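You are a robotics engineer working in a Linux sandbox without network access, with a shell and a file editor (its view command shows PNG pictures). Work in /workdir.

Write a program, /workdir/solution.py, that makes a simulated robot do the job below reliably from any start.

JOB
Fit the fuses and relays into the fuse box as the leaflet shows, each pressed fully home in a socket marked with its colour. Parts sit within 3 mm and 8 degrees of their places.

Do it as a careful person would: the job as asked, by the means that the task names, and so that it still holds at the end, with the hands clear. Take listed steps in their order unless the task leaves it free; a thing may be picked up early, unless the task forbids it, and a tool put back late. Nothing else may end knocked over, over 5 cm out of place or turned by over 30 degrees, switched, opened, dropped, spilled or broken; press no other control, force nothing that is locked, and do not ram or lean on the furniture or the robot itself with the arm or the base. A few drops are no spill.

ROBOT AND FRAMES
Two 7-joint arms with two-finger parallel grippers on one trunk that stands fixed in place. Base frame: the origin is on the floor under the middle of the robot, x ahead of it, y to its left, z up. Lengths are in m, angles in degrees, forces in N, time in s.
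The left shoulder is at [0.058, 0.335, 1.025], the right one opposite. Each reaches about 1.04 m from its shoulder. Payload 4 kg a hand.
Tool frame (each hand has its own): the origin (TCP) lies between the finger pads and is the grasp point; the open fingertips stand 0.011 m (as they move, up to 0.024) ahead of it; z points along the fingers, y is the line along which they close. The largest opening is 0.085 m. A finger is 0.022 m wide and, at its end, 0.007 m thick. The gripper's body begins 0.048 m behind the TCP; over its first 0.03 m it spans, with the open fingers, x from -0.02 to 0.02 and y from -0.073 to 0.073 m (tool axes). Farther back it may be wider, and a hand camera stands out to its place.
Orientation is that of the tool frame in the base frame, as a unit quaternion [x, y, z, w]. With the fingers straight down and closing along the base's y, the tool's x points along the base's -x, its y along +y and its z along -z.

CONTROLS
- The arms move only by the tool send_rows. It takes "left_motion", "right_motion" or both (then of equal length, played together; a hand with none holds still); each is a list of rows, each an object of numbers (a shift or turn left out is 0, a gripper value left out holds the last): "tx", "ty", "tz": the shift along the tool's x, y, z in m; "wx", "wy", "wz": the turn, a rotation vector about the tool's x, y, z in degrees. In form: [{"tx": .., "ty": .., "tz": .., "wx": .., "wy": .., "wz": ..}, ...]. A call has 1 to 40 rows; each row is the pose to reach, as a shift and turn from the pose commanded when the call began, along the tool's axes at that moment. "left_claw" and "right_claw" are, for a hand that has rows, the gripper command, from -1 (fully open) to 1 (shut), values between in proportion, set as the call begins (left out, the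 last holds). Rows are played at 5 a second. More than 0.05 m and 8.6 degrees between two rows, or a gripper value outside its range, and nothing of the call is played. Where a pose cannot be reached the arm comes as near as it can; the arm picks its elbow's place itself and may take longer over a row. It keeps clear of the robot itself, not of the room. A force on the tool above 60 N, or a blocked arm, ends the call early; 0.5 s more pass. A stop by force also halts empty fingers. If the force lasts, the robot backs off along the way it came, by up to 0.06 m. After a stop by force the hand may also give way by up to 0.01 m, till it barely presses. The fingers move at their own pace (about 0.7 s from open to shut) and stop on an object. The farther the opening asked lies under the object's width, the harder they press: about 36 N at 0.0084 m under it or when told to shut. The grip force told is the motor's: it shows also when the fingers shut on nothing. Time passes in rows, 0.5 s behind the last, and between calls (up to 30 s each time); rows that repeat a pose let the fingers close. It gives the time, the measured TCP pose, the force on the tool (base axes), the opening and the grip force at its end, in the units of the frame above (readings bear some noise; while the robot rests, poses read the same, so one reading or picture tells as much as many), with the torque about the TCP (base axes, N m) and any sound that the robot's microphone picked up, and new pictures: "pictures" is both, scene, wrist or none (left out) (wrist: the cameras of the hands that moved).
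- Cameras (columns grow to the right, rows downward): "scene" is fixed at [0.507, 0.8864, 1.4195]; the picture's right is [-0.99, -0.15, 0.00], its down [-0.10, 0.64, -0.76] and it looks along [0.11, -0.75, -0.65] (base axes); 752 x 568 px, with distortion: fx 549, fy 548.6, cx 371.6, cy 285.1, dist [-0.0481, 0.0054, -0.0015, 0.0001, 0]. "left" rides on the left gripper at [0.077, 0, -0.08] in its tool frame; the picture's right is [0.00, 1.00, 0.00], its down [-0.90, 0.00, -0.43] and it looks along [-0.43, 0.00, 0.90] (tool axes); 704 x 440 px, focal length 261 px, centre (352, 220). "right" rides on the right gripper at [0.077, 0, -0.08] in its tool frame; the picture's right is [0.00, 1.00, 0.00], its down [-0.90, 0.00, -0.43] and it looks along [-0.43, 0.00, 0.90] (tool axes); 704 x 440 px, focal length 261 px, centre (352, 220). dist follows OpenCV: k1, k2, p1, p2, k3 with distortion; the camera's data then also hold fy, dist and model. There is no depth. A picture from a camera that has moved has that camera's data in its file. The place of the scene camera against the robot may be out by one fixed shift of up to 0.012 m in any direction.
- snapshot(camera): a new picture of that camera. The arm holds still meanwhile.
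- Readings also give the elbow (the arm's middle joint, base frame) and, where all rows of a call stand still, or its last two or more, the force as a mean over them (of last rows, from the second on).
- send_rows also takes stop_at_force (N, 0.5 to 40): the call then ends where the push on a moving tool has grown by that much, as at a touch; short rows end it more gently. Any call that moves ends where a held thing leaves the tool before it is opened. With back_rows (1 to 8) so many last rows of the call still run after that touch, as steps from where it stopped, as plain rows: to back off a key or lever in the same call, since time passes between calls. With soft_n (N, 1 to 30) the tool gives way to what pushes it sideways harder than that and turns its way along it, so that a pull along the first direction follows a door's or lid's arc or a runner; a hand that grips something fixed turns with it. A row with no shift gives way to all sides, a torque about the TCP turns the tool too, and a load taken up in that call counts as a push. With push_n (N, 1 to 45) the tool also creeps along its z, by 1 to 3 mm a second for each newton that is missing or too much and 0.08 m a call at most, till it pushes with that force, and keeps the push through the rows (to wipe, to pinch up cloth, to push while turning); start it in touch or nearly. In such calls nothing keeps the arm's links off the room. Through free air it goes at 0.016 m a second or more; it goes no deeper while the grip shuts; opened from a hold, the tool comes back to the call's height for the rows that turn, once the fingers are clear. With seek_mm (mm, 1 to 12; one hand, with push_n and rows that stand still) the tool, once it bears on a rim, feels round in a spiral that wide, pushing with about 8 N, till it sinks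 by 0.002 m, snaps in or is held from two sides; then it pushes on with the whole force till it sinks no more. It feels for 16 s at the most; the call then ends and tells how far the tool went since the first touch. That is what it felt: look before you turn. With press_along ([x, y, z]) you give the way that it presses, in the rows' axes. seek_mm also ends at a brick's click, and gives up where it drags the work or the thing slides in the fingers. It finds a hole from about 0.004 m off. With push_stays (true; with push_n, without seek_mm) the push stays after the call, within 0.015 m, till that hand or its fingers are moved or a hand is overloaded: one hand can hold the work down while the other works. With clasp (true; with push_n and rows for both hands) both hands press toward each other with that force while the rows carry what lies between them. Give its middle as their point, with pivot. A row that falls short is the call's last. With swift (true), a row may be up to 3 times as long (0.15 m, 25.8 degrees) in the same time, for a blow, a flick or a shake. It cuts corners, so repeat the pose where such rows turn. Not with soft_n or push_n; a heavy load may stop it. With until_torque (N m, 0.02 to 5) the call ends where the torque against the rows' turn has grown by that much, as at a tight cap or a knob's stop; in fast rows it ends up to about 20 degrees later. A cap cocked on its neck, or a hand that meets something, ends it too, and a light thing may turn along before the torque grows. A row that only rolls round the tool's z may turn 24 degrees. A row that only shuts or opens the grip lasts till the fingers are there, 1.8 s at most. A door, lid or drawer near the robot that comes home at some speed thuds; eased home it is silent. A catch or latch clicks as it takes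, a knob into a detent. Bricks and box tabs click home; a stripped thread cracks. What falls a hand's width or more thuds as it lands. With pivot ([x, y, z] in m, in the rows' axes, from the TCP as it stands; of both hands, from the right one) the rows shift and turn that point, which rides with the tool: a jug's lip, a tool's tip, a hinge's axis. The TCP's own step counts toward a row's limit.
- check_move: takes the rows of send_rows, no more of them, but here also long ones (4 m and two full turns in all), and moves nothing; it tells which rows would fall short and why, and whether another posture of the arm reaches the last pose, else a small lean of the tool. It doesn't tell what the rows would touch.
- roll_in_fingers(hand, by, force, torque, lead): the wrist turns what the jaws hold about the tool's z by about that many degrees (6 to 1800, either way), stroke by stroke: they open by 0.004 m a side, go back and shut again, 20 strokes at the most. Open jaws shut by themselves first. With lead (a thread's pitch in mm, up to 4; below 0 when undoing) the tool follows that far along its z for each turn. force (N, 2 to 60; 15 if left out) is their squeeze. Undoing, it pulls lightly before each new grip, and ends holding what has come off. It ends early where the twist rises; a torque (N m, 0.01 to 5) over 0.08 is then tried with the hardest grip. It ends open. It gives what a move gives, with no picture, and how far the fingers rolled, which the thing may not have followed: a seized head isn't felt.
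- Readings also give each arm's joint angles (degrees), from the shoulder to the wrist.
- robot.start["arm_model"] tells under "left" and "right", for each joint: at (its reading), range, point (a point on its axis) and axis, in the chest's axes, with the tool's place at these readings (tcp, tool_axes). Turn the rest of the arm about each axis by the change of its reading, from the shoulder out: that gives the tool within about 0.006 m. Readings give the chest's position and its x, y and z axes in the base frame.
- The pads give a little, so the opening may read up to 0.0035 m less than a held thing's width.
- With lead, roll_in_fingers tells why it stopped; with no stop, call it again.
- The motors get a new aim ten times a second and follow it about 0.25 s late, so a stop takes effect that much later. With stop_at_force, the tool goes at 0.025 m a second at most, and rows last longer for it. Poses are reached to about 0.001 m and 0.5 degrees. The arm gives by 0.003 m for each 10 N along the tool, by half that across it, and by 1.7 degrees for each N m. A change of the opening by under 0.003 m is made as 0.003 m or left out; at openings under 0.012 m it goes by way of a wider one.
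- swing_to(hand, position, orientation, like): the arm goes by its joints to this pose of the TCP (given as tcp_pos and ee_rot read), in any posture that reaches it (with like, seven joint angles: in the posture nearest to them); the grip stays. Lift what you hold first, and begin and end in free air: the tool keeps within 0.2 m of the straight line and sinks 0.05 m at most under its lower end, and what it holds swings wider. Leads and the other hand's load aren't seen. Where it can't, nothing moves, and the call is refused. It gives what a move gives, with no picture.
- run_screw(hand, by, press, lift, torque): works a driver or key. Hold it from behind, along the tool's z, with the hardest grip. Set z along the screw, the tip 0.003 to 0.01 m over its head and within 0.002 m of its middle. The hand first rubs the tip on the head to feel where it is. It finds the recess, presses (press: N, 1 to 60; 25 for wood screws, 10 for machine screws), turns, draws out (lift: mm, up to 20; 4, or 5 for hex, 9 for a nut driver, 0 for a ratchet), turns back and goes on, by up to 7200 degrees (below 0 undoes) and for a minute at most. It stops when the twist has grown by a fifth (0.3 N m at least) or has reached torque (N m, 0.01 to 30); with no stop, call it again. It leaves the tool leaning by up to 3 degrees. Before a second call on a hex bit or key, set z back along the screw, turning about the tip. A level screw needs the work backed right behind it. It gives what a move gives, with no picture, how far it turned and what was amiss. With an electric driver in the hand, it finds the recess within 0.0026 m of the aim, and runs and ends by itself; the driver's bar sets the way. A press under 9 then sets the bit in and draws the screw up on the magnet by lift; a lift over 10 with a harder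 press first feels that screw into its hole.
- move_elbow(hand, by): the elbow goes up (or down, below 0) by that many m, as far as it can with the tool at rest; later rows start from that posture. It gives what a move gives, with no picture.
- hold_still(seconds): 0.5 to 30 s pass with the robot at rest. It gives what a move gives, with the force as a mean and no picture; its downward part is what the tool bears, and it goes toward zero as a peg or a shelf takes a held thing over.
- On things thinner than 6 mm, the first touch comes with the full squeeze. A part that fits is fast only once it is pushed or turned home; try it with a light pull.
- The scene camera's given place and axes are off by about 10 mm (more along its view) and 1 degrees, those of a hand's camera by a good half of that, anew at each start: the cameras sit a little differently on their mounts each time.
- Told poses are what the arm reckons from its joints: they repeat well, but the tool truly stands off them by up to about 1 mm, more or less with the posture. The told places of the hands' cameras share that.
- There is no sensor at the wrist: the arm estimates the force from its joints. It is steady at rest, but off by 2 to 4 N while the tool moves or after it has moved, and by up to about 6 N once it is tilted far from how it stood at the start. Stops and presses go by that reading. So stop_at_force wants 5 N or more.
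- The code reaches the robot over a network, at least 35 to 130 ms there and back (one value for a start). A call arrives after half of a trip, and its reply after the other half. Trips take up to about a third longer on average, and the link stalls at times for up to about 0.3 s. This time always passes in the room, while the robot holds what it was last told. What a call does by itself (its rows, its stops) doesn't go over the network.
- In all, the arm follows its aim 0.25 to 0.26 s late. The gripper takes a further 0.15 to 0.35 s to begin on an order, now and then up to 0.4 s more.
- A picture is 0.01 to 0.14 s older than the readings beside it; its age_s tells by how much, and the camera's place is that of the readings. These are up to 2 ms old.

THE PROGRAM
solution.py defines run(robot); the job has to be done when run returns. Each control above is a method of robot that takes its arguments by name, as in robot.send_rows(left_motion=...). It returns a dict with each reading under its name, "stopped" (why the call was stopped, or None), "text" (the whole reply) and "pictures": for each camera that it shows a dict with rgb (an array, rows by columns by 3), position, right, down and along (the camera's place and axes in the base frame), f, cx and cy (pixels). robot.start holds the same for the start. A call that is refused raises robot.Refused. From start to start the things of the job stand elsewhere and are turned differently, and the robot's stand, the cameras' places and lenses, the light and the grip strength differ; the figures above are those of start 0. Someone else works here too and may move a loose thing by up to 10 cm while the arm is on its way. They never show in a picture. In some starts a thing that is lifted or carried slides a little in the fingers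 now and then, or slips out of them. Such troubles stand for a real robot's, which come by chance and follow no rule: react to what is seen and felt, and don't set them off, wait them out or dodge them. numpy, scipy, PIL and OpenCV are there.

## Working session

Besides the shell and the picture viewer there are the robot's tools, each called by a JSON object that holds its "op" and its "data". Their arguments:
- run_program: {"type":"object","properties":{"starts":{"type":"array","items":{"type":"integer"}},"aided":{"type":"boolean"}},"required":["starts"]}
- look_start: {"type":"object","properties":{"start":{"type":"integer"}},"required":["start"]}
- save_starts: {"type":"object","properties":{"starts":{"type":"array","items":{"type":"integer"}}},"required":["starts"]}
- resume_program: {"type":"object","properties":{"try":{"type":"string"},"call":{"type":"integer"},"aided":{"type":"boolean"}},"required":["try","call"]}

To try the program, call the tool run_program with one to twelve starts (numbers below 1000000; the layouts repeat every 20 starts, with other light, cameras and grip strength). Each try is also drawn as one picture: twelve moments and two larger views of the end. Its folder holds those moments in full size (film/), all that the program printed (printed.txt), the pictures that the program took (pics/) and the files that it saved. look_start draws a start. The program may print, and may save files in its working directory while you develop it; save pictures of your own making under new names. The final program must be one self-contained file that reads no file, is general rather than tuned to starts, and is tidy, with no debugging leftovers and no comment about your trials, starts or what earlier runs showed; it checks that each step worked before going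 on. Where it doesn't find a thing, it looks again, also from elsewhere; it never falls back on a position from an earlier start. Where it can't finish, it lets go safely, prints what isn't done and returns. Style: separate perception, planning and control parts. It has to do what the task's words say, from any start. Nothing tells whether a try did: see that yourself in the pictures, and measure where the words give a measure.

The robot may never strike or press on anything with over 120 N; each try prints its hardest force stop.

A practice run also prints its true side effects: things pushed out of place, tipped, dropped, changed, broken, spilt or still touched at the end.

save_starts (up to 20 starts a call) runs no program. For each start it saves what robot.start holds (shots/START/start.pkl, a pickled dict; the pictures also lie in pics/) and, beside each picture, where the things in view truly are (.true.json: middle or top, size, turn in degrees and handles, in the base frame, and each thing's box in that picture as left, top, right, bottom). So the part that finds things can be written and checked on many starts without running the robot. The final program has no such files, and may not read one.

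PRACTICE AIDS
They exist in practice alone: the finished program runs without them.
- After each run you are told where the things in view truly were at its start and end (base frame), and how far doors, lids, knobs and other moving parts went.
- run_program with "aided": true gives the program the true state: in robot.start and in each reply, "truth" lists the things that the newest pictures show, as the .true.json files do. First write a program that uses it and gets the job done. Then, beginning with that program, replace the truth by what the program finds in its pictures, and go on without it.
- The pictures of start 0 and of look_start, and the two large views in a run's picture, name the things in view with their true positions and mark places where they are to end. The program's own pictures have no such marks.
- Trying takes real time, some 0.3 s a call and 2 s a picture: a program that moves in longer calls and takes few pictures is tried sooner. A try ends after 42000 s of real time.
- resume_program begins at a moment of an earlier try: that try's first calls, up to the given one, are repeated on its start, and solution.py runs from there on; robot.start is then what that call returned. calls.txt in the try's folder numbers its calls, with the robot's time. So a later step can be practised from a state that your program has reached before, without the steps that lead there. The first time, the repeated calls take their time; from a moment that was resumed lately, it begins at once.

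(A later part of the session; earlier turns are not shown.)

```bash
cd /workdir && cat dev/src/g_job.py
```

```text
# ======================================================================================
# Control: the job
# ======================================================================================

SURVEY_SPOTS = np.array([(0.09, 0.06), (-0.14, 0.04), (-0.14, 0.19), (0.06, 0.22), (0.06, 0.37), (-0.14, 0.35),
                         (-0.14, 0.51), (0.04, 0.51)])
AIM_GAP = 4 * MM
RIM_GAP = 1.5 * MM
AIM_OFFSETS = MM * np.array([(-0.4, 0, 0), (-0.4, 1.2, 0), (-0.4, -1.2, 0), (0.6, 0, 0)])


class Job:
    """Holds what is known of the box and the loose parts, and works through the sockets."""

    def __init__(self, robot):
        first_guess = pose(place=[-0.68, 0.0, -0.78])
        self.arms = [Arm(robot, hand, first_guess) for hand in HANDS]
        self.arms[0].other, self.arms[1].other = self.arms[::-1]
        self.sockets = leaflet_sockets()
        self.parts = []
        self.in_hand = None
        self.failed_picks = []
        self.unsure_of = []
        self.doubted_places = []
        self.surveys = 0
        self.searches = 0
        self.box_known = False
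        self.hitched = False

    def terrain(self, without=None):
        terrain = Terrain().with_parts(part for part in self.parts if part is not without)
        terrain.add(self.standing)
        return terrain

    @property
    def standing(self):
        """What stands on the box and may hide its labels."""
        return box_blocks(self.sockets)

    @property
    def open_sockets(self):
        return [socket for socket in self.sockets if not socket.filled]

    # ---- finding things

    def get_bearings(self):
        self.parts, self.unsure_of = [], []
        self.find_box(self.arms[0])
        for arm in self.arms:
            self.calibrate(arm)
        self.survey()
        self.box_known = True

    def find_box(self, arm):
        """Looks along the table until the box is found, and takes its frame for both arms."""
        for y in (0.0, 0.25, -0.25, 0.1, -0.1):
            arm.travel(looking_at(np.array([-0.04, y, 0]), tool_axes(0, 25), 0.3), self.terrain(), FULL_OPENING)
            view = arm.look()
            box = search_box(view, np.arange(-0.05, 0.051, 0.0125), np.arange(-30, 31, 3))
            view.camera = inverse(box) @ view.camera
            dbg("find_box", box=box, score=0, found=True)
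            if fit_to_labels(view, self.standing, trust=0.01):
                for each in self.arms:
                    each.move_box(box)
                return
        raise Hitch("the fuse box was not found")

    def calibrate(self, arm):
        """Views the labels from several sides to learn where the arm's camera really sits."""
        sights = []
        for heading, tilt, distance in ((0, 25, 0.19), (20, 25, 0.17), (0, 42, 0.19), (-40, 8, 0.17), (-70, 25, 0.19),
                                        (-70, 52, 0.19)):
            goal = looking_at(np.array([-0.02, 0.0, 0]), tool_axes(heading * arm.side, tilt), distance)
            if not arm.can_reach(goal):
                continue
            arm.travel(goal, self.terrain(), FULL_OPENING)
            view = arm.look()
            box = search_box(view, np.arange(-0.03, 0.031, 0.0075), (-2, 0, 2))
            view.camera = inverse(box) @ view.camera
            edges = fit_to_labels(view, self.standing, trust=0.01)
            dbg("calib", box=box, score=0, n_edges=edges and len(edges.points), hand=arm.hand)
            if edges:
                sights.append(arm.sight(edges))
        if len(sights) < 4:
            raise Hitch("the labels were not seen well enough")
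        arm.learn(sights, arm.opening)
        arm.mask_margin = 3

    def survey(self):
        """Looks over the whole work area from above, each time from other places."""
        shift = 0.03 * about(UP, 137.5 * self.surveys)[:2, 0] * (self.surveys > 0)
        stations = [(arm, spot) for arm in self.arms for spot in SURVEY_SPOTS * [1, arm.side] + shift]
        self.renew_parts(WORK_AREA, stations, 0.235, 45)

    def survey_near(self, place, reach=0.125, count=5):
        """Looks closely at the surroundings of a place, each time from other sides."""
        spots = place[:2] + 0.07 * about(UP, 137.5 * self.surveys + np.arange(count) * 360 / count)[:, :2, 0]
        arm = min(self.arms, key=lambda each: np.linalg.norm(each.rest[:3, 3] - place))
        area = Block(tuple(np.maximum(place - [reach, reach, 1], WORK_AREA.low)),
                     tuple(np.minimum(place + [reach, reach, 1], WORK_AREA.high)))
        self.renew_parts(area, [(arm, np.minimum(spot, [0.09, 1])) for spot in spots], 0.18, 20)

    def search(self):
        """Looks for missing parts, by turns on the box and everywhere."""
        self.searches += 1
        if self.searches % 2:
            self.survey_near(np.zeros(3), 0.2, 8)
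        else:
            self.survey()

    def renew_parts(self, area, stations, height, tries):
        """Takes a view from above at each station (an arm and a spot) and renews the parts known in the area."""
        views, terrain = [], self.terrain()
        self.surveys += 1
        for arm, spot in stations:
            goal = clear_of(terrain, looking_at(np.array([*spot, FLOOR_Z]), tool_axes(0, 25), height))
            if arm.can_reach(goal):
                arm.travel(goal, terrain, 0.004)
                views.append(self.view_of_parts(arm))
                dbg("survey", hand=arm.hand, camera=views[-1].camera)
        finds = find_around_box(views, area, tries) + find_on_box(views, self.sockets) if views else []
        finds = [find for find in finds if area.holds(find.place, 0.02)]
        for find in finds:
            find.quality -= 0.08 * self.doubts_about(find)
        kept = [part for part in self.parts
                if not area.holds(part.place, -0.01) or len(nearest_views(part.place, views)) < 2]
        self.parts = name_parts(kept + [find for find in finds if not any(map(find.overlaps, kept))], self.sockets)
        dbg("parts", parts=[(p.kind.name, p.frame, p.quality, p.paint, p.colour) for p in self.parts], area=(area.low, area.high), filled=[s.filled for s in self.sockets])

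    def doubts_about(self, part):
        return sum(np.linalg.norm(part.place - place) < 0.015 for place in self.doubted_places)

    def doubt(self, part):
        """Forgets a part so that it is looked for anew: near its place, or everywhere if that has not helped."""
        self.parts.remove(part)
        self.doubted_places.append(part.place)
        if self.doubts_about(part) < 3:
            self.unsure_of.append(part.place)

    def view_of_parts(self, arm):
        view = arm.look()
        view.block([HOUSING, *self.standing])
        return view

    # ---- taking, laying down and drawing out

    def approach(self, plan):
        """Looks at the part closely from two places and hovers over it. Tells whether the plan still holds for it."""
        arm, part, terrain = plan.arm, plan.part, self.terrain()
        hover, opening, views = withdrawn(plan.pick, HOVER), plan.opening if plan.width else 0.04, []
        for goals in ([side_step(arm, hover, terrain), hover, plan.pick], [hover, plan.pick]):
            arm.travel(goals[0], terrain, opening, goals[1:])
            views.append(self.view_of_parts(arm))
        frame = relocate(part, views)
        if frame is None:
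            self.doubt(part)
            raise Hitch(f"the {part} is not where it was seen")
        distance, angle = gap_between(frame, part.frame)
        plan.pick, part.frame = frame @ inverse(part.frame) @ plan.pick, frame
        return distance < 3 * MM and angle < 6 and pad_lift(plan, plan.pick, self.terrain(part)) < 2.6 * MM

    def lower(self, plan):
        """Brings the fingers down round the part. Gives the pose that the arm was sent to."""
        arm = plan.arm
        goal = raised(plan.pick, min(pad_lift(plan, plan.pick, self.terrain(plan.part)), plan.spare_depth))
        arm.glide(withdrawn(goal, HOVER / 2 + plan.part.kind.half[2]), opening=plan.opening)
        if abs(arm.opening - plan.opening) > 1.5 * MM:
            arm.set_fingers(plan.opening)
        arm.glide(goal, 5 * MM, stop_at_force=10)
        dbg("lowered", off=(arm.pose - goal)[:3, 3] * 1e3, force=arm.force)
        if gap_between(arm.pose, goal)[0] > 2.5 * MM:
            raise Hitch(f"the fingers met something beside the {plan.part}")
        return goal

    def take(self, plan):
        """Takes hold of the part and lifts it. The full squeeze comes only once it is off the ground."""
        arm, part = plan.arm, plan.part
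        self.unsure_of.append(part.place)
        aim = self.lower(plan)
        arm.set_fingers(plan.least_width - 2 * MM)
        dbg("shut", opening=arm.opening, width=plan.width)
        miss = pose(place=(inverse(plan.pick) @ arm.pose)[:3, 3] * [1, 0, 1])
        plan.pick, plan.put, plan.grip = plan.pick @ miss, plan.put @ miss, plan.grip @ miss
        if not plan.least_width < arm.opening < plan.width + 2 * MM or not arm.tug(aim):
            arm.set_fingers(plan.opening)
            self.unsure_of.pop()
            self.doubt(part)
            raise Hitch(f"the {part} could not be taken as planned")
        arm.load = apply(inverse(plan.grip), skin([part.kind.body, part.kind.plug], 8 * MM))
        self.in_hand = plan
        self.parts.remove(part)
        arm.glide(raised(arm.pose, HOVER), opening=0.0)
        self.check_hold()
        self.unsure_of.pop()

    def check_hold(self):
        if self.in_hand.arm.opening < self.in_hand.least_width:
            raise Hitch(f"the {self.in_hand.part} slipped out of the fingers")

    def let_go(self, spread):
        arm = self.in_hand.arm
        arm.set_fingers(arm.opening + spread)
        arm.load, self.in_hand = NO_POINTS, None
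        arm.glide(raised(arm.pose, HOVER))

    def lay(self, put):
        """Sets the held part down with the tool at that pose."""
        plan = self.in_hand
        arm, part, put = plan.arm, plan.part, raised(put, pad_lift(plan, put, self.terrain()))
        arm.travel(raised(put, HOVER), self.terrain(), then=[put])
        self.check_hold()
        arm.glide(raised(put, 0.02))
        arm.glide(put, 4 * MM, stop_at_force=6)
        dbg("laid", off=(arm.pose - put)[:3, 3] * 1e3, force=arm.force, opening=arm.opening)
        part.frame = levelled(part.kind, (arm.pose @ inverse(plan.grip))[None])[0]
        self.parts.append(part)
        self.let_go(plan.opening - plan.width)

    def drag(self, plan):
        arm, stroke = plan.arm, STROKE * unit((plan.put[:3, 2]) * [1, 1, 0])
        self.unsure_of.append(plan.part.place)
        self.lower(plan)
        pressed = raised(plan.pick, -2 * MM)
        arm.send([pressed, *straight_path(pressed, shifted(pressed, stroke), 3 * MM)], stop_at_force=20)
        dbg("dragged", off=(arm.pose - plan.pick)[:3, 3] * 1e3, force=arm.force)
        arm.glide(raised(arm.pose, HOVER))
        self.survey_near(self.unsure_of.pop(), 0.06)

    # ---- fitting

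    def post_watcher(self, holder, kind, frame):
        """Brings the other hand's camera to where it sees the held part, if there is such a place."""
        watcher, terrain = holder.other, self.terrain()
        watcher.raise_elbow(beyond=50)
        for goal in watch_poses(watcher, holder, kind, frame, self.standing, terrain)[:8]:
            if watcher.try_routes(goal[None], terrain.widened(BERTH), FULL_OPENING):
                return
        dbg("note", text="NOWATCH")

    def box_views(self, *arms):
        """Each arm's view, placed by the box's labels where it shows them, which also updates its calibration."""
        views, placed = [arm.look() for arm in arms], False
        for arm, view in zip(arms, views):
            guess = view.camera  # dbg
            edges = fit_to_labels(view, self.standing, (5, 3, 2, 1.5))
            dbg("box_view", hand=arm.hand, guess=guess, camera=view.camera, edges=edges and len(edges.points), back=int(arm is arms[0]))
            if edges:
                arm.calibration.allow_for_creep(0.3 * MM)
                arm.learn([arm.sight(edges)])
                placed = True
        if not placed:
            self.box_known = False
            raise Hitch("the box's labels were not seen")
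        return views

    def see_held(self, socket):
        """The held part's pose as the cameras see it now, relative to its seat in the socket."""
        plan = self.in_hand
        arm = plan.arm
        self.check_hold()
        views = self.box_views(arm, arm.other)
        tool = views[0].camera @ inverse(arm.mount)
        frame, share = locate_held(socket.kind, tool @ inverse(plan.grip), tool, arm.opening, views)
        dbg("aim", kind=socket.kind.name, guess=tool @ inverse(plan.grip), frame=frame, share=share, tool=tool, told=arm.pose, hand=arm.hand, opening=arm.opening)
        if share < 0.3:
            raise Hitch(f"the {plan.part} is not seen between the fingers")
        plan.grip = inverse(frame) @ tool
        return socket.kind.twin_near(socket.seat, frame), frame

    def insert(self, arm, put, blades):
        """Feels the blades into the slot and pushes. Gives the push, which tells how that went."""
        for _ in range(2):
            arm.glide(raised(put, blades + RIM_GAP))
        with Push(arm) as push:
            push.deeper(RIM_GAP + 5.5 * MM)
            if push.aim is not None and push.sunk < RIM_GAP + 2.2 * MM:
                push.deeper(1.5 * MM, sway=3 * MM)
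            if push.sunk > RIM_GAP + 0.6 * MM:
                push.home(RIM_GAP + blades + 3 * MM, lead_in=RIM_GAP + 1.7 * MM)
        return push

    def plug_in(self, socket):
        """Aims and pushes until the held part snaps home (True) or at least sticks in the socket (False)."""
        plan = self.in_hand
        arm, blades = plan.arm, socket.kind.blade_length
        for offset in AIM_OFFSETS:
            seat, frame = self.see_held(socket)
            put = shifted(seat @ inverse(frame) @ arm.pose, offset)
            distance, angle = gap_between(put, plan.put)
            if angle > 16 or (distance > 3 * MM or angle > 4) and not has_room(put, socket.kind, self.terrain()):
                raise Hitch(f"the {plan.part} has moved too far in the fingers")
            push = self.insert(arm, put, blades)
            dbg("inserted", socket=str(socket), entered=push.snapped, snapped=push.snapped, miss=(arm.pose - put)[:3, 3] * 1e3, lean=lean(put), opening=arm.opening)
            if push.snapped or not arm.tug():
                return push.snapped
            if arm.glide(raised(put, blades + 2 * AIM_GAP), 4 * MM, stop_at_force=7):
                return False
            if push.hardest > 30:
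                break
        raise Hitch(f"the {plan.part} did not go into its socket")

    def fit(self, socket):
        """Brings the held part to its socket, plugs it in, and looks whether it is home."""
        plan = self.in_hand
        arm, blades = plan.arm, socket.kind.blade_length
        arm.travel(raised(plan.put, blades + HOVER), self.terrain(), then=[plan.put])
        self.check_hold()
        arm.glide(raised(plan.put, blades + 2 * AIM_GAP))
        self.post_watcher(arm, socket.kind, arm.pose @ inverse(plan.grip))
        snapped = self.plug_in(socket)
        socket.filled = True
        self.let_go(RELEASE)
        height, share = locate_seated(socket, self.box_views(arm, arm.other))
        dbg("seated", result=(height, share))
        socket.done = snapped and (height < 3 * MM or share < 0.45)

    def press(self, socket):
        """Presses the part that stands in the socket home with the shut fingers."""
        (arm, tool), blades = plan_press(socket, self.arms), socket.kind.blade_length
        arm.travel(raised(tool, blades + 0.02), self.terrain(), 0.0, [tool])
        arm.glide(raised(tool, blades))
        with Push(arm) as push:
            push.home(blades + 3 * MM)
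        snapped, height = push.snapped or arm.heard_snap, arm.pose[2, 3] - tool[2, 3]
        dbg("pressed", socket=str(socket), snapped=snapped, miss=(arm.pose - tool)[:3, 3] * 1e3)
        if not snapped and -2 * MM < height < blades - 2 * MM:
            arm.lean_on(45)
            snapped, height = arm.heard_snap, arm.pose[2, 3] - tool[2, 3]
            dbg("pressed", socket=str(socket), snapped=snapped, miss=(arm.pose - tool)[:3, 3] * 1e3)
        arm.glide(raised(arm.pose, 2 * HOVER))
        socket.filled = socket.done = snapped or abs(height) < 2 * MM
        if not socket.done:
            self.unsure_of.append(socket.seat[:3, 3])
            raise Hitch(f"the {socket} is not home")

    # ---- choosing and recovering

    def best(self, plans):
        """The best of the plans that can be approached from above and does not repeat a pick that has failed."""
        def is_sound(plan):
            gaps = (gap_between(plan.pick, failed) for failed in self.failed_picks)
            return (all(distance > 5 * MM or angle > 10 for distance, angle in gaps)
                    and plan.arm.can_reach(raised(np.array([plan.pick, plan.put]), HEADROOM)))
        return next(filter(is_sound, ranked(plans)), None)

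    def parts_for(self, socket):
        return [part for part in self.parts if part.kind is socket.kind and part.colour == socket.colour]

    def socket_for(self, part):
        return next(socket for socket in self.open_sockets if part in self.parts_for(socket))

    def carry_out(self, plan, socket=None):
        """Fits the part into the socket, or else moves it. The pick counts as failed unless all goes well."""
        dbg("plan", what="fit" if socket else "move" if plan.width else "drag", part=str(plan.part), hand=plan.arm.hand, pick=plan.pick, put=plan.put, merit=plan.merit)
        self.failed_picks.append(plan.pick)
        if not self.approach(plan):
            self.failed_picks.pop()
        elif socket:
            self.take(plan)
            self.fit(socket)
            self.failed_picks.clear()
        elif plan.width:
            self.take(plan)
            self.lay(plan.put)
        else:
            self.drag(plan)

    def rearrange(self, parts):
        """Lays one of the parts down on a better spot, or draws it into the open. Tells whether there was a way."""
        plan = self.best(plan for part in parts for plan in
                         plan_moves(part, self.socket_for(part), self.terrain(part), self.arms, self.failed_picks))
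        plan = plan or self.best(plan for part in parts for plan in
                                 plan_drags(part, self.terrain(part), self.arms, self.failed_picks))
        if plan:
            self.carry_out(plan)
        return plan is not None

    def advance(self, socket):
        """Fits the socket's part, or does one thing toward that. What has fallen on the box comes first."""
        parts, fallen = self.parts_for(socket), [part for part in self.parts if part.is_on_box]
        parts = [part for part in parts if part in fallen] or parts
        if not socket.filled and parts and parts[0].stands_in(socket):
            self.parts.remove(parts[0])
            socket.filled = True
        if socket.filled:
            self.press(socket)
        elif not parts:
            self.search()
        elif not self.rearrange([part for part in fallen if part not in parts]):
            self.fetch(parts, socket)

    def fetch(self, parts, socket):
        """Fits one of the parts into the socket, or else moves it or what is in its way."""
        self.searches = 0
        plan = self.best(plan for part in parts for plan in plan_fits(part, socket, self.terrain(part), self.arms))
        if plan:
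            self.carry_out(plan, socket)
        elif not self.rearrange(parts):
            near = [other for other in self.parts
                    if any(0 < np.linalg.norm(other.place - part.place) < 0.07 for part in parts)]
            if not self.rearrange(near):
                self.failed_picks.clear()
                self.doubt(parts[0])
                raise Hitch(f"there is no way to take the {parts[0]}")

    def free_hands(self):
        """Lifts the hands clear, lays down what is held and notes where a part may have fallen."""
        plan = self.in_hand
        for arm in self.arms:
            if arm.pose[2, 3] < 0.08:
                arm.glide(withdrawn(arm.pose, HOVER))
        if plan and plan.arm.opening < plan.least_width:
            self.unsure_of.append(plan.arm.pose[:3, 3])
            plan.arm.load, self.in_hand = NO_POINTS, None
        elif plan:
            self.lay(raised(plan.pick, 1.5 * MM))
            self.unsure_of.append(plan.part.place)

    def recover(self):
        """Puts hands and knowledge in order again after a hitch."""
        self.free_hands()
        if not self.box_known:
            self.get_bearings()
        while self.unsure_of:
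            self.survey_near(self.unsure_of.pop())
        for _ in range(2):
            if len(self.parts) < len(self.open_sockets):
                self.search()
        self.hitched = False

    def persist(self, step, is_done, attempts):
        """Repeats a step until it is done, recovering from each hitch; a fit that breaks down counts as one."""
        for _ in range(attempts):
            if is_done():
                break
            try:
                if self.hitched:
                    self.recover()
                if not is_done():
                    step()
            except (Hitch, ValueError) as hitch:
                print(f"trying again: {hitch}")
                dbg("hitch", why=str(hitch))
                self.hitched = True

    def work(self):
        """Draws the parts out from behind the box, which the relays would wall in, then fills the sockets in order."""
        def behind():
            return [part for part in self.parts if BEHIND_BOX.holds(part.place)]

        self.persist(self.get_bearings, lambda: self.box_known, 3)
        if not self.box_known:
            return
        self.persist(lambda: self.rearrange(behind()), lambda: not behind(), 4 * len(behind()))
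        for socket in 2 * self.sockets:
            self.searches = 0
            self.persist(lambda: self.advance(socket), lambda: socket.done or self.searches > 3, 20)

    def finish(self):
        """Lays down what is still held, takes the hands away and tells what is not done."""
        self.persist(self.free_hands, lambda: not self.in_hand, 3)
        for arm in self.arms:
            self.persist(lambda: arm.travel(arm.rest, self.terrain()), lambda: arm.is_at_rest, 2)
        for socket in self.sockets:
            if not socket.done:
                print(f"not done: {socket}")


def run(robot):
    job = Job(robot)
    try:
        job.work()
    finally:
        job.finish()
```

```bash
cd /workdir && cat dev/src/e_plan.py
```

```text
# ======================================================================================
# Planning: grips, and where to take and put a part
# ======================================================================================

@lru_cache(maxsize=16)
def grip_clouds(width, opening):
    """Points on the pads' corners, the pads, the links and the hand's body, as it shuts from opening to width."""
    (shut, links), (spread, wide_links) = finger_solids(width), finger_solids(opening)
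    return (np.vstack([block.corners for block in shut + spread]), skin(shut[::2] + spread, 3 * MM),
            skin(links + wide_links, 4 * MM), skin(HAND_BODY, 8 * MM))


class Room:
    """The space that the terrain leaves for a hand that opens by spread and may sink a little into the ground."""

    def __init__(self, terrain, margin, spread, sink):
        self.near, self.wide = terrain.widened(margin), terrain.widened(margin + 5 * MM)
        self.spread, self.sink = spread, sink

    def takes_pads(self, tools, width):
        fits = np.ones(len(tools), bool)
        for cloud in grip_clouds(width, width + self.spread)[:2]:
            fits[fits] = self.near.clearance(tools[fits], cloud) > -self.sink
        return fits

    def takes_hand(self, tools, width):
        links, body = grip_clouds(width, width + self.spread)[2:]
        return (self.near.clearance(tools, links) > 2 * MM) & (self.wide.clearance(tools, body) > 4 * MM)


class Grips:
    """The sound ways to hold a kind of part, as tool poses in the part's frame.

    With skew 0 the pads lie on the part's sides, as they must to push it home. With another skew
    they close at that angle and pinch whatever sticks out farthest. The merit grows with the share
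    that they cover. For each grip, laid is the tool's pose when the part is let go over a spot, and
    drop is how far the part then has to settle. Grips of one group come from the same direction.
    """

    def __init__(self, kind, skew):
        thickness = kind.half[2]
        first, closing, _ = about(UP, skew).T
        surface = skin([kind.body, *kind.blades], thickness / 3.5)
        along = surface @ closing
        faces = surface[along > along.max() - 0.5 * MM], surface[along < along.min() + 0.5 * MM]
        self.width, middle = np.ptp(along), closing * (along.max() + along.min()) / 2
        enough = 0.75 if skew else 0.25 if kind is SMALL else 0.4
        brim = min(thickness, 4.5 * MM) if skew else 1.5 * MM
        steps = np.arange(-24 * MM, 24 * MM, max(0.9 * MM, thickness / 5))
        asides, depths = (grid.ravel() for grid in np.meshgrid(steps, steps))
        rows = []
        for angle, side in itertools.product(range(0, 181, 10 if skew else 6), (1, -1)):
            ahead = about(-closing, angle) @ first
            across = np.cross(side * closing, ahead)
            covers = [np.clip(np.minimum(11 * MM - np.abs(face @ across - asides[:, None]),
                                         depths[:, None] - face @ ahead) / brim, 0, 1) for face in faces]
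            share = np.minimum(covers[0].mean(1), covers[1].mean(1)) / enough
            lopsided = np.abs(covers[0] @ faces[0][:, 2]) / (covers[0].sum(1) + 1e-9) / thickness
            off_centre = np.abs(asides - np.mean([face.mean(0) for face in faces], 0) @ across) * bool(skew)
            keep = (share > 0.55) & (depths < (surface @ ahead).max() + 4 * MM)
            tips = middle + asides[keep, None] * across + depths[keep, None] * ahead
            tools = pose(np.column_stack([across, side * closing, ahead]), tips - fingertip_z(self.width) * ahead)
            merits = np.minimum(share, 0.8 + 0.2 * share) - 0.5 * lopsided - 30 * off_centre
            tipping = about(-closing, 0 if 29 < angle < 151 else np.clip(angle, 36, 144) - angle)
            lowest = np.maximum(tips @ tipping[2] + 11 * MM * abs(across @ tipping[2]), (surface @ tipping[2]).max())
            laid = shifted(pose(tipping) @ tools, np.outer(thickness - lowest, UP))
            rows.append((tools, merits[keep], laid, lowest - thickness, [len(rows)] * len(tips)))
        self.tools, self.merits, self.laid, self.drops, self.groups = (np.concatenate(each) for each in zip(*rows))
        self.for_pushing = (self.tools[:, 0, 2] > np.cos(np.radians(50))) & (self.tools[:, 0, 0] > 0)

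    def at(self, frames, room, among):
        """Of the grips among, those whose pads have room on a part at one of the frames: grip, frame and tool pose."""
        among = np.flatnonzero(among)
        frame, grip = np.nonzero(frames[:, 2, :3] @ self.tools[among, :3, 2].T < -np.sin(np.radians(26)))
        tools = frames[frame] @ self.tools[among[grip]]
        fits = np.flatnonzero(np.abs(tools[:, 2, 1]) < 0.6)
        fits = fits[room.takes_pads(tools[fits], self.width)]
        return among[grip[fits]], frame[fits], tools[fits]

    def best_at(self, frames, room, among):
        """For each frame and direction the best grip for which the whole hand has room, and its tool pose."""
        grip, frame, tools = self.at(frames, room, among)
        order = np.argsort(-self.merits[grip])
        best = order[np.unique(self.groups[grip][order] * len(frames) + frame[order], return_index=True)[1]]
        best = best[room.takes_hand(tools[best], self.width)]
        return grip[best], tools[best]


@lru_cache(maxsize=None)
def grips_of(kind, skew=0):
    return Grips(kind, skew)


@dataclass
class Plan:
    """Where the tool takes hold of a part and where it lets go. The fingers come with the given opening."""
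    arm: "Arm"
    part: Part
    pick: np.ndarray
    put: np.ndarray
    grip: np.ndarray
    width: float
    opening: float
    merit: float

    @property
    def least_width(self):
        """Below this opening the fingers do not hold the part; pinched askew, it may turn square."""
        return min(self.width, 2 * self.part.kind.half[1]) - 2 * MM

    @property
    def spare_depth(self):
        """How much less deep the pads could reach and still have a safe hold."""
        kind = self.part.kind
        x, y, z = apply(inverse(self.grip), skin([kind.body, *kind.blades], MM)).T
        depths = np.minimum(11 * MM - np.abs(x), fingertip_z(self.width) - z)
        return max(min(depths[side > side.max() - 0.5 * MM].max() for side in (y, -y)) - 2.3 * MM, 0)


RELEASE = 5 * MM
PAD_GAP = 1.4 * MM
STROKE = 25 * MM
HEADROOM = 60 * MM


def lean(tools):
    """How far tools point away from straight down, in degrees."""
    return np.degrees(np.arccos(np.clip(-tools[..., 2, 2], -1, 1)))


def ranked(plans):
    return sorted((plan for plan in plans if np.isfinite(plan.merit)), key=lambda plan: -plan.merit)


def seatings(socket, terrain, among):
    """The best of the grips among with which a part can be pushed home in the socket, and their tool poses."""
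    grips = grips_of(socket.kind)
    room = Room(terrain, 2 * MM, RELEASE, -0.4 * MM)
    return grips.best_at(socket.seat @ socket.kind.symmetries, room, among & grips.for_pushing)


def has_room(put, kind, terrain):
    """Whether a hand that has pushed a part home at that pose is clear of its surroundings."""
    room, width = Room(terrain, MM, RELEASE, 0.0), 2 * kind.half[1]
    return room.takes_pads(put[None], width)[0] and room.takes_hand(put[None], width)[0]


def plan_fits(part, socket, terrain, arms):
    """The ways to take the part from where it lies straight into the socket, the best first."""
    grips, room, plans = grips_of(part.kind), Room(terrain, 2 * MM, 8 * MM, 0.6 * MM), []
    for frame in part.frame @ part.kind.symmetries:
        free = grips.at(frame[None], room, grips.for_pushing)[0]
        grip, puts = seatings(socket, terrain, np.isin(np.arange(len(grips.tools)), free))
        fits = room.takes_hand(frame @ grips.tools[grip], grips.width)
        grip, picks, puts = grip[fits], frame @ grips.tools[grip[fits]], puts[fits]
        for arm in arms:
            strain = arm.chain.strains(picks) + arm.chain.strains(puts)
            merits = grips.merits[grip] - 0.3 * strain - 0.008 * np.abs(lean(puts) - 30)
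            plans += [Plan(arm, part, *poses, grips.width, grips.width + room.spread, merit)
                      for *poses, merit in zip(picks, puts, grips.tools[grip], merits)]
    return ranked(plans)


def free_spots(kind, terrain):
    """Poses of a part lying flat on open, level ground."""
    places = np.array(list(itertools.product(np.arange(-0.125, 0.15, 0.015), np.arange(-0.5, 0.501, 0.02), [0.0])))
    places[:, 2] = ground_z(places)
    around = terrain.widened(kind.half[1] + 0.018).under(places)
    places = places[(around < places[:, 2] + MM) & (places[:, 2] < 0)] + kind.half[2] * UP
    return pose(about(UP, np.arange(0, 360, 30.0)) @ about([1, 0, 0], 180), places[:, None]).reshape(-1, 4, 4)


def handy_spots(part, socket, terrain, arms, avoid):
    """Free spots with their merits: high where an arm could take the part on to its socket."""
    grips, spots = grips_of(part.kind), free_spots(part.kind, terrain)
    merits = -2 - 3 * np.linalg.norm(spots[:, :2, 3] - [-0.05, 0.2 * np.sign(socket.place[1] + 0.02)], axis=1)
    grip, puts = seatings(socket, terrain, grips.drops < 0.5 * MM)
    coarse, cloud = terrain.widened(0.014), hand_cloud(round(grips.width / MM) + 8)
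    for arm in arms:
        strain = np.maximum(arm.chain.strains(puts), arm.chain.strains(raised(puts, HEADROOM)))
        strain += 0.02 * np.abs(lean(puts) - 32)
        if np.isfinite(strain).any():
            picks = spots @ grips.tools[grip[strain.argmin()]]
            some = np.flatnonzero(arm.chain.within_reach(picks))
            some = some[coarse.clearance(picks[some], cloud[cloud[:, 2] < -0.01]) > 6 * MM]
            some = some[::len(some) // 250 + 1]
            merits[some] = np.maximum(merits[some], -0.5 * (strain.min() + arm.chain.strains(picks[some])))
    off_tray, behind_box = spots[:, 2, 3] - part.kind.half[2] < FLOOR_Z - MM, BEHIND_BOX.holds(spots[:, :3, 3])
    for tool in avoid:
        merits -= np.linalg.norm(spots[:, :3, 3] - tool[:3, 3], axis=1) < 0.04
    return spots, merits - 0.5 * off_tray - 9 * behind_box - 1.5 * np.linalg.norm(spots[:, :3, 3] - part.place, axis=1)


def best_laying(arm, tools, merits, width, room):
    """Of the tool poses at the spots, the best for which there is room and reach, with its merit."""
    some = np.flatnonzero(arm.chain.within_reach(tools))
    some = some[np.argsort(-merits[some])[:40]]
    some = some[room.takes_pads(tools[some], width)]
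    some = some[room.takes_hand(tools[some], width)][:12]
    worth = merits[some] - 0.3 * arm.chain.strains(tools[some])
    return (tools[some[worth.argmax()]], worth.max()) if len(some) else (None, -np.inf)


def plan_moves(part, socket, terrain, arms, avoid):
    """The ways to lay the part down where it is easier to take, away from the tool poses to avoid, the best first."""
    spots, spot_merits = handy_spots(part, socket, terrain, arms, avoid)
    spot_room = Room(terrain, 4 * MM, 8 * MM, 0.0)
    roomy, tight = Room(terrain, 2 * MM, 8 * MM, 0.6 * MM), Room(terrain, 1 * MM, 4 * MM, 0.6 * MM)
    for skews, room in itertools.product(([0], range(15, 180, 15)), (roomy, tight)):
        takes = []
        for grips in (grips_of(part.kind, skew) for skew in skews):
            grip, picks = grips.best_at(part.frame @ part.kind.symmetries, room, grips.drops < 1)
            merits = grips.merits[grip] - 40 * grips.drops[grip] - 0.003 * lean(picks)
            takes += [(merit, arm, grips, i, pick) for arm in arms
                      for merit, i, pick in zip(merits - 0.3 * arm.chain.strains(picks), grip, picks)]
        takes, plans = sorted((take for take in takes if np.isfinite(take[0])), key=lambda take: -take[0]), []
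        for merit, arm, grips, i, pick in takes[::len(takes) // 20 + 1]:
            put, worth = best_laying(arm, raised(spots @ grips.laid[i], 0.4 * MM), spot_merits, grips.width, spot_room)
            plans.append(Plan(arm, part, pick, put, grips.tools[i], grips.width, grips.width + room.spread,
                              merit + worth))
        if ranked(plans):
            return ranked(plans)
    return []


def fingertip_at(places, axes):
    """Poses of a leaning tool whose shut fingers have their lowest edge at the places."""
    return pose(axes, places - axes @ [-11 * MM, 0, fingertip_z(0)])


def plan_drags(part, terrain, arms, avoid):
    """The ways to draw a part into the open with the slanted end of the shut fingers laid over its far edge.

    It should end neither behind the box nor back under one of the tool poses to avoid.
    """
    body = apply(part.frame, skin([part.kind.body], MM))
    top, foot = body[body[:, 2] > body[:, 2].max() - MM], part.place + 0.8 * (body - part.place)
    slant, overlap, shares = 25.0, 2 * MM, np.linspace(0, 1, 6)
    rings = (about(UP, np.arange(0, 360, 15.0))[:, :, 0] * np.linspace(1.3, 2.5, 4)[:, None, None]).reshape(-1, 3)
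    rooms, plans = [Room(terrain, margin, 0.0, 0.0) for margin in (0.0, MM, 2 * MM)], []
    tips = [apply(tool, fingertip_z(0) * UP[None])[0] for tool in avoid]
    for heading, offset in itertools.product(range(0, 360, 15), np.linspace(-0.8, 0.8, 7) * part.kind.half[1]):
        way, aside, _ = about(UP, heading).T
        under = top[np.abs((top - part.place) @ aside - offset) < 6 * MM] - part.place
        path = shares[:, None] * STROKE * way
        if not len(under) or terrain.clearance(pose(place=path[1:]), foot).min() < -MM:
            continue
        edge = part.place + ((under @ way).min() - overlap) * way + offset * aside
        edge[2] = top[:, 2].max() - overlap * np.tan(np.radians(slant))
        tools = fingertip_at(edge + path, tool_axes(heading, slant))
        leeway = sum(room.takes_pads(tools[:3], 0.0).all() for room in rooms)
        if leeway and rooms[0].takes_hand(tools, 0.0).all():
            end = part.place + path[-1]
            open_share = np.mean(terrain.under(end + rings * part.kind.half[1]) < body[:, 2].min() + MM)
            bad_end = (BEHIND_BOX.holds(np.array([*end[:2], FLOOR_Z]), 5 * MM)
                       or any(np.linalg.norm(tip - end) < 0.7 * STROKE for tip in tips))
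            plans.append((3 * open_share + 0.3 * leeway - 30 * abs(offset) - 2 * bad_end, tools[0], tools[-1]))
    plans = sorted(plans, key=lambda plan: -plan[0])[:30]
    picks = np.array([pick for _, pick, _ in plans])
    return ranked(Plan(arm, part, pick, put, inverse(part.frame) @ pick, 0.0, 0.0, merit - 0.3 * strain)
                  for arm in arms for (merit, pick, put), strain in zip(plans, arm.chain.strains(picks)))


def plan_press(socket, arms):
    """The arm and tool pose that put the shut fingers' edge on the top of a part that is home."""
    top = np.array([*socket.place, socket.part_block.high[2]])
    tools = fingertip_at(top, np.array([tool_axes(heading, tilt) for heading in (0, 20, -20) for tilt in (10, 18, 26)]))
    costs = np.array([arm.chain.strains(tools) + 0.02 * lean(tools) for arm in arms])
    arm, tool = np.unravel_index(costs.argmin(), costs.shape)
    return arms[arm], tools[tool]


def clear_of(terrain, tool):
    """The tool pose, raised if need be so that the shut fingers stay well over everything."""
    return raised(tool, max(0.035 - terrain.widened(0.03).clearance(tool[None], hand_cloud(4))[0], 0))


def pad_lift(plan, tool, terrain):
    """How far the tool must be raised so that the pads do not scrape on anything as they shut or open."""
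    return max(PAD_GAP - terrain.clearance(tool[None], grip_clouds(plan.width, plan.opening)[1])[0], 0)


def withdrawn(tool, distance):
    """The tool pose drawn back upward in the plane of its pads."""
    return shifted(tool, distance * unit(UP - tool[2, 1] * tool[:3, 1]))


def side_step(arm, tool, terrain):
    """A pose beside the tool's that gives its camera a second, different sight of what lies under it."""
    tools = shifted(tool, 0.055 * np.outer([1, -1], unit(tool[:3, 1] * [1, 1, 0])))
    lifts = np.maximum(0.02 - terrain.widened(0.015).clearance(tools, hand_cloud(40)), 0)
    tools = shifted(tools, lifts[:, None] * UP)
    return tools[np.argmin(arm.chain.strains(tools) + 20 * lifts)]


def watch_poses(watcher, holder, kind, frame, blocks, terrain):
    """Poses from which the watcher's camera sees the held part well and from another side than the holder's."""
    tool, points = holder.pose, apply(frame, skin([kind.body, kind.plug], kind.half[2]))
    target = apply(frame, np.array([[kind.half[0], 0, 0]]))[0]
    axes = np.array([tool_axes(heading, tilt) for heading in range(-120, 121, 15) for tilt in (45, 60, 75)])
    tools = np.concatenate([looking_at(target, axes, distance) for distance in (0.18, 0.21, 0.25, 0.3)])
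    tools = tools[terrain.widened(0.02).clearance(tools, hand_cloud(round(FULL_OPENING / MM))) > 0.015]
    eyes = (tools @ CAMERA_IN_TOOL)[:, :3, 3]
    hand = finger_solids(holder.opening + MM)[0] + HAND_BODY + [Block.mm((-20, 20), (-60, 60), (-90, -18))]
    shown = np.array([np.mean(in_line_of_sight(eye, points, blocks)
                              & in_line_of_sight(local, apply(inverse(tool), points), hand))
                      for eye, local in zip(eyes, apply(inverse(tool), eyes))])
    sights, own = unit(target - eyes), unit(target - (tool @ CAMERA_IN_TOOL)[:3, 3])
    joints, strains = watcher.chain.postures(tools)
    merits = (2 * shown + np.linalg.norm(np.cross(sights, own), axis=1) + np.hypot(*sights[:, :2].T)
              - 0.3 * strains - 5 * np.linalg.norm(target - eyes, axis=1))
    for posture in holder.chain.follow([np.array([raised(tool, -0.02), raised(tool, 0.04)])], holder.joints)[0][0]:
        merits[arms_apart(watcher.chain, joints, holder.chain, posture) < 0.018] = -np.inf
    return [tools[i] for i in np.argsort(-merits) if np.isfinite(merits[i])]
```

```bash
cd /workdir && cat dev/debug.py dev/stress.py dev/build.py; ls runs | tail -25; for d in runs/02[6-9]* runs/03*; do echo == $d; cat $d/printed.txt | head -12; done
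```

```text
# ---- development wrapper
import pickle as _pk, time as _tm, traceback as _tb
_LOG = []
_N = [0]
import copy as _cp
_print = print
def print(*a):
    if not str(a[0]).startswith('trying'): _print(*a)
def dbg(tag, **kw):
    _LOG.append(dict(tag=tag, n=_N[0], **_cp.deepcopy(kw)))
    if tag == 'hitch' and sum(l.get('tag') == 'hitch' for l in _LOG) > _MAX: raise SystemExit
_MAX = 14
class _Spy:
    def __init__(s, robot):
        s._r = robot; s.start = robot.start; s.Refused = robot.Refused; s._keep('start', {}, robot.start)
    def _keep(s, name, kw, r):
        c = {k: v for k, v in r.items() if k != 'pictures'}
        c['pictures'] = {k: {a: (b if a != 'rgb' else None) for a, b in p.items()} for k, p in r.get('pictures', {}).items()}
        _LOG.append(dict(call=name, n=_N[0], args=kw, reply=c, cpu=_tm.process_time(), wall=_tm.time()))
    def __getattr__(s, name):
        def f(**kw):
            _N[0] += 1
            r = getattr(s._r, name)(**kw); s._keep(name, kw, r); return r
        return f
_run = run
def run(robot):
    try: _run(_Spy(robot))
    except SystemExit: print('too many hitches')
    except Exception: print(_tb.format_exc()[-900:])
    finally:
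        _pk.dump(_LOG, open('log.pkl', 'wb'))
        print('calls', _N[0], 'cpu %.0f' % _tm.process_time(), 'wall %.0f' % (_tm.time() - _LOG[0]['wall']), 'hitches', sum(l.get('tag') == 'hitch' for l in _LOG))


# ---- stress wrapper: forced drops over the box and weak pushes
_MAX = 60
_rng = np.random.default_rng(int(_tm.time() * 1e3) % 2 ** 31)
_dropped = set()
_fit, _home, _keep = Job.fit, Push.home, _Spy._keep
def _stress_fit(self, socket):
    plan = self.in_hand; arm = plan.arm
    if socket not in _dropped and _rng.random() < {RELAY: 0.05, LARGE: 0.2, SMALL: 0.3}[socket.kind] and len(self.parts) + 1 == len(self.open_sockets) and not any(p.is_on_box for p in self.parts):
        _dropped.add(socket)
        goal = shifted(plan.put, [*_rng.uniform(-0.025, 0.025, 2), socket.kind.blade_length + HOVER + _rng.uniform(0, 0.02)])
        arm.travel(goal, self.terrain())
        arm.set_fingers(arm.opening + 0.02); arm.set_fingers(0.0)
        dbg('note', text='DROPPED')
        self.check_hold()
    _dropped.add(socket)
    _fit(self, socket)
def _stress_home(self, depth, lead_in=-np.inf):
    if _rng.random() > (0.2 if lead_in > 0 else 0.4): return _home(self, depth, lead_in)
    dbg('note', text='WEAK')
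    for _ in range(5):
        if self.snapped or self.aim is None or self.force[2] > 9 or self.sunk > depth: break
        self.deeper(2.5 * MM)
def _stress_keep(s, name, kw, r):
    _keep(s, name, kw, r)
    if _N[0] > 2200 and name == 'snapshot': raise SystemExit
Job.fit, Push.home, _Spy._keep = _stress_fit, _stress_home, _stress_keep
import sys,glob,ast
files=sorted(glob.glob('/workdir/dev/src/*.py'))
src=''.join(open(f).read() for f in files)
open('/workdir/dev/sol.py','w').write(src)
if sys.argv[1:]:
    for extra in sys.argv[1:]: src+=open('/workdir/dev/%s.py'%extra).read()
else:
    drop=set()
    for n in ast.walk(ast.parse(src)):
        if isinstance(n,ast.Expr) and isinstance(n.value,ast.Call) and getattr(n.value.func,'id','')=='dbg': drop|=set(range(n.lineno,n.end_lineno+1))
    src=''.join(l for i,l in enumerate(src.splitlines(True),1) if i not in drop and not l.rstrip().endswith('# dbg'))
    assert 'dbg' not in src; compile(src,'solution.py','exec')
open('/workdir/solution.py','w').write(src)
print(len(src.splitlines()),'lines')
023_start515
023_start518
024_start502
024_start503
024_start507
024_start509
024_start514
024_start516
025_start600
025_start601
025_start602
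025_start603
025_start604
025_start605
025_start606
025_start607
025_start608
025_start609
026_start604
027_start601
028_start604
029_start604
030_start604
031_start601
032_start604
== runs/026_start604
start 1219.5 [556.2 155.9 766.6] [0.748, 0.437, 0.432, -0.251] F [0.5, -0.4, 0.6] M [-0.49, -0.02, 0.14] w 0.0269 g 0.1 q [55.3, 67.0, 12.6, 83.0, 49.3, 66.1, -144.2] elb [0.285, 0.014, 1.188] None None
shut 1221.3 [556.3 155.8 767. ] [0.75, 0.437, 0.428, -0.252] F [0.2, 0.2, 0.7] M [-0.42, 0.0, 0.08] w 0.0192 g 19.8 q [55.0, 66.8, 12.4, 83.0, 49.1, 66.1, -143.7] elb [0.287, 0.0161, 1.1898] None None
clock: 1221.3
left_tcp_pos: [0.5563, 0.1558, 0.767]
left_ee_rot: [0.75, 0.437, 0.428, -0.252]
left_wrist_force: [0.2, 0.2, 0.7]
left_mean force: [0.4, -0.08, 0.7]
left_moment: [-0.42, 0.0, 0.08]
left_opening: 0.0192
left_grasp_force: 19.8
left_joint angles: [55.0, 66.8, 12.4, 83.0, 49.1, 66.1, -143.7]
left_elbow: [0.287, 0.0161, 1.1898]
== runs/027_start601
start 1181.1 [557.7 235.4 767.7] [0.747, 0.435, 0.435, -0.251] F [-1.0, -2.6, -0.4] M [0.16, -0.14, 0.11] w 0.0281 g 0.0 q [50.1, 63.8, 12.9, 95.6, 58.6, 58.0, -152.2] elb [0.3069, 0.044, 1.2098] None None
shut 1182.8 [557.7 235.5 767.8] [0.747, 0.435, 0.435, -0.251] F [-1.0, -2.7, -0.4] M [0.18, -0.14, 0.11] w 0.0193 g 20.3 q [50.1, 63.7, 12.9, 95.6, 58.6, 57.9, -152.2] elb [0.3069, 0.044, 1.2098] None None
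clock: 1182.8
left_tcp_pos: [0.5577, 0.2355, 0.7678]
left_ee_rot: [0.747, 0.435, 0.435, -0.251]
left_wrist_force: [-1.0, -2.7, -0.4]
left_mean force: [-0.92, -2.62, -0.44]
left_moment: [0.18, -0.14, 0.11]
left_opening: 0.0193
left_grasp_force: 20.3
left_joint angles: [50.1, 63.7, 12.9, 95.6, 58.6, 57.9, -152.2]
left_elbow: [0.3069, 0.044, 1.2098]
== runs/028_start604
clock: 1220.7
left_tcp_pos: [0.5559, 0.1542, 0.7721]
left_ee_rot: [0.749, 0.437, 0.429, -0.253]
left_wrist_force: [-3.0, -3.0, 5.8]
left_mean force: [-0.46, -1.55, 2.14]
left_moment: [-0.4, -0.03, -0.09]
left_opening: 0.0147
left_grasp_force: 0.1
left_joint angles: [55.1, 66.3, 12.4, 82.9, 49.0, 66.6, -143.2]
left_elbow: [0.285, 0.0169, 1.193]
right_tcp_pos: [0.6401, -0.1116, 0.8469]
right_ee_rot: [0.563, 0.561, 0.434, -0.426]
== runs/029_start604
shut0 1220.7 [555.8 154.1 772.1] F [-3.0, -3.0, 5.8] w 0.0147 g 0.1 stopped in row 1 (left hand): the force  None
== runs/030_start604
[[ 0.2449  0.8705  0.4269]
 [ 0.4368 -0.4921  0.753 ]
 [ 0.8656  0.0021 -0.5008]]
rest [556.3 155.8 767. ] F [0.8, -0.1, 0.3] w 0.0269 None
down0.4 [556.2 155.9 766.9] F [0.7, -0.3, 0.4] w 0.0269 None
down0.8 [556.4 155.8 766.6] F [-0.3, -0.4, 2.7] w 0.0269 None
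down1.2 [556.4 155.8 766.6] F [-0.3, -0.1, 3.0] w 0.0269 None
down1.6 [556.4 155.8 766.6] F [-0.4, -0.3, 3.0] w 0.0269 None
down2.0 [556.4 155.8 766.6] F [-0.1, -0.3, 3.1] w 0.0269 None
down2.4 [556.4 155.8 766.6] F [-1.1, -0.3, 4.7] w 0.0269 None
down2.8 [556.4 155.8 766.6] F [-1.2, 0.1, 4.6] w 0.0269 None
down3.2 [556.4 155.8 766.6] F [-1.0, -1.3, 6.4] w 0.0269 None
== runs/031_start601
[[ 0.2427  0.8687  0.4318]
 [ 0.4318 -0.4953  0.7539]
 [ 0.8687  0.0035 -0.4953]]
rest [557.7 235.5 767.9] F [-0.9, -2.6, -0.4] w 0.0281 None
down0.4 [557.7 235.5 767.8] F [-1.0, -2.7, -0.5] w 0.0281 None
down0.8 [557.6 235.4 766.9] F [-1.0, -2.4, 0.4] w 0.0281 None
down1.2 [557.6 235.4 766.9] F [-1.0, -2.5, 0.4] w 0.0281 None
down1.6 [557.6 235.3 766.9] F [-1.1, -2.5, 2.2] w 0.0281 None
down2.0 [557.6 235.3 766.9] F [-1.0, -2.4, 2.3] w 0.0281 None
down2.4 [557.6 235.3 766.9] F [-1.1, -2.6, 2.2] w 0.0281 None
down2.8 [557.7 235.3 766.8] F [-1.5, -2.6, 4.1] w 0.0281 None
down3.2 [557.6 235.3 766.8] F [-1.4, -2.7, 4.2] w 0.0281 None
== runs/032_start604
0 gap 1.0 side 0.9 yaw -0.9 rise 0.1 w 19.2 g 20 None
1 gap 1.8 side -0.4 yaw -0.2 rise 0.1 w 19.2 g 19 None
26 gap 1.5 side 0.8 yaw 0.4 rise 0.0 w 15.2 g 0 None
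cycles 27 wall 95
```

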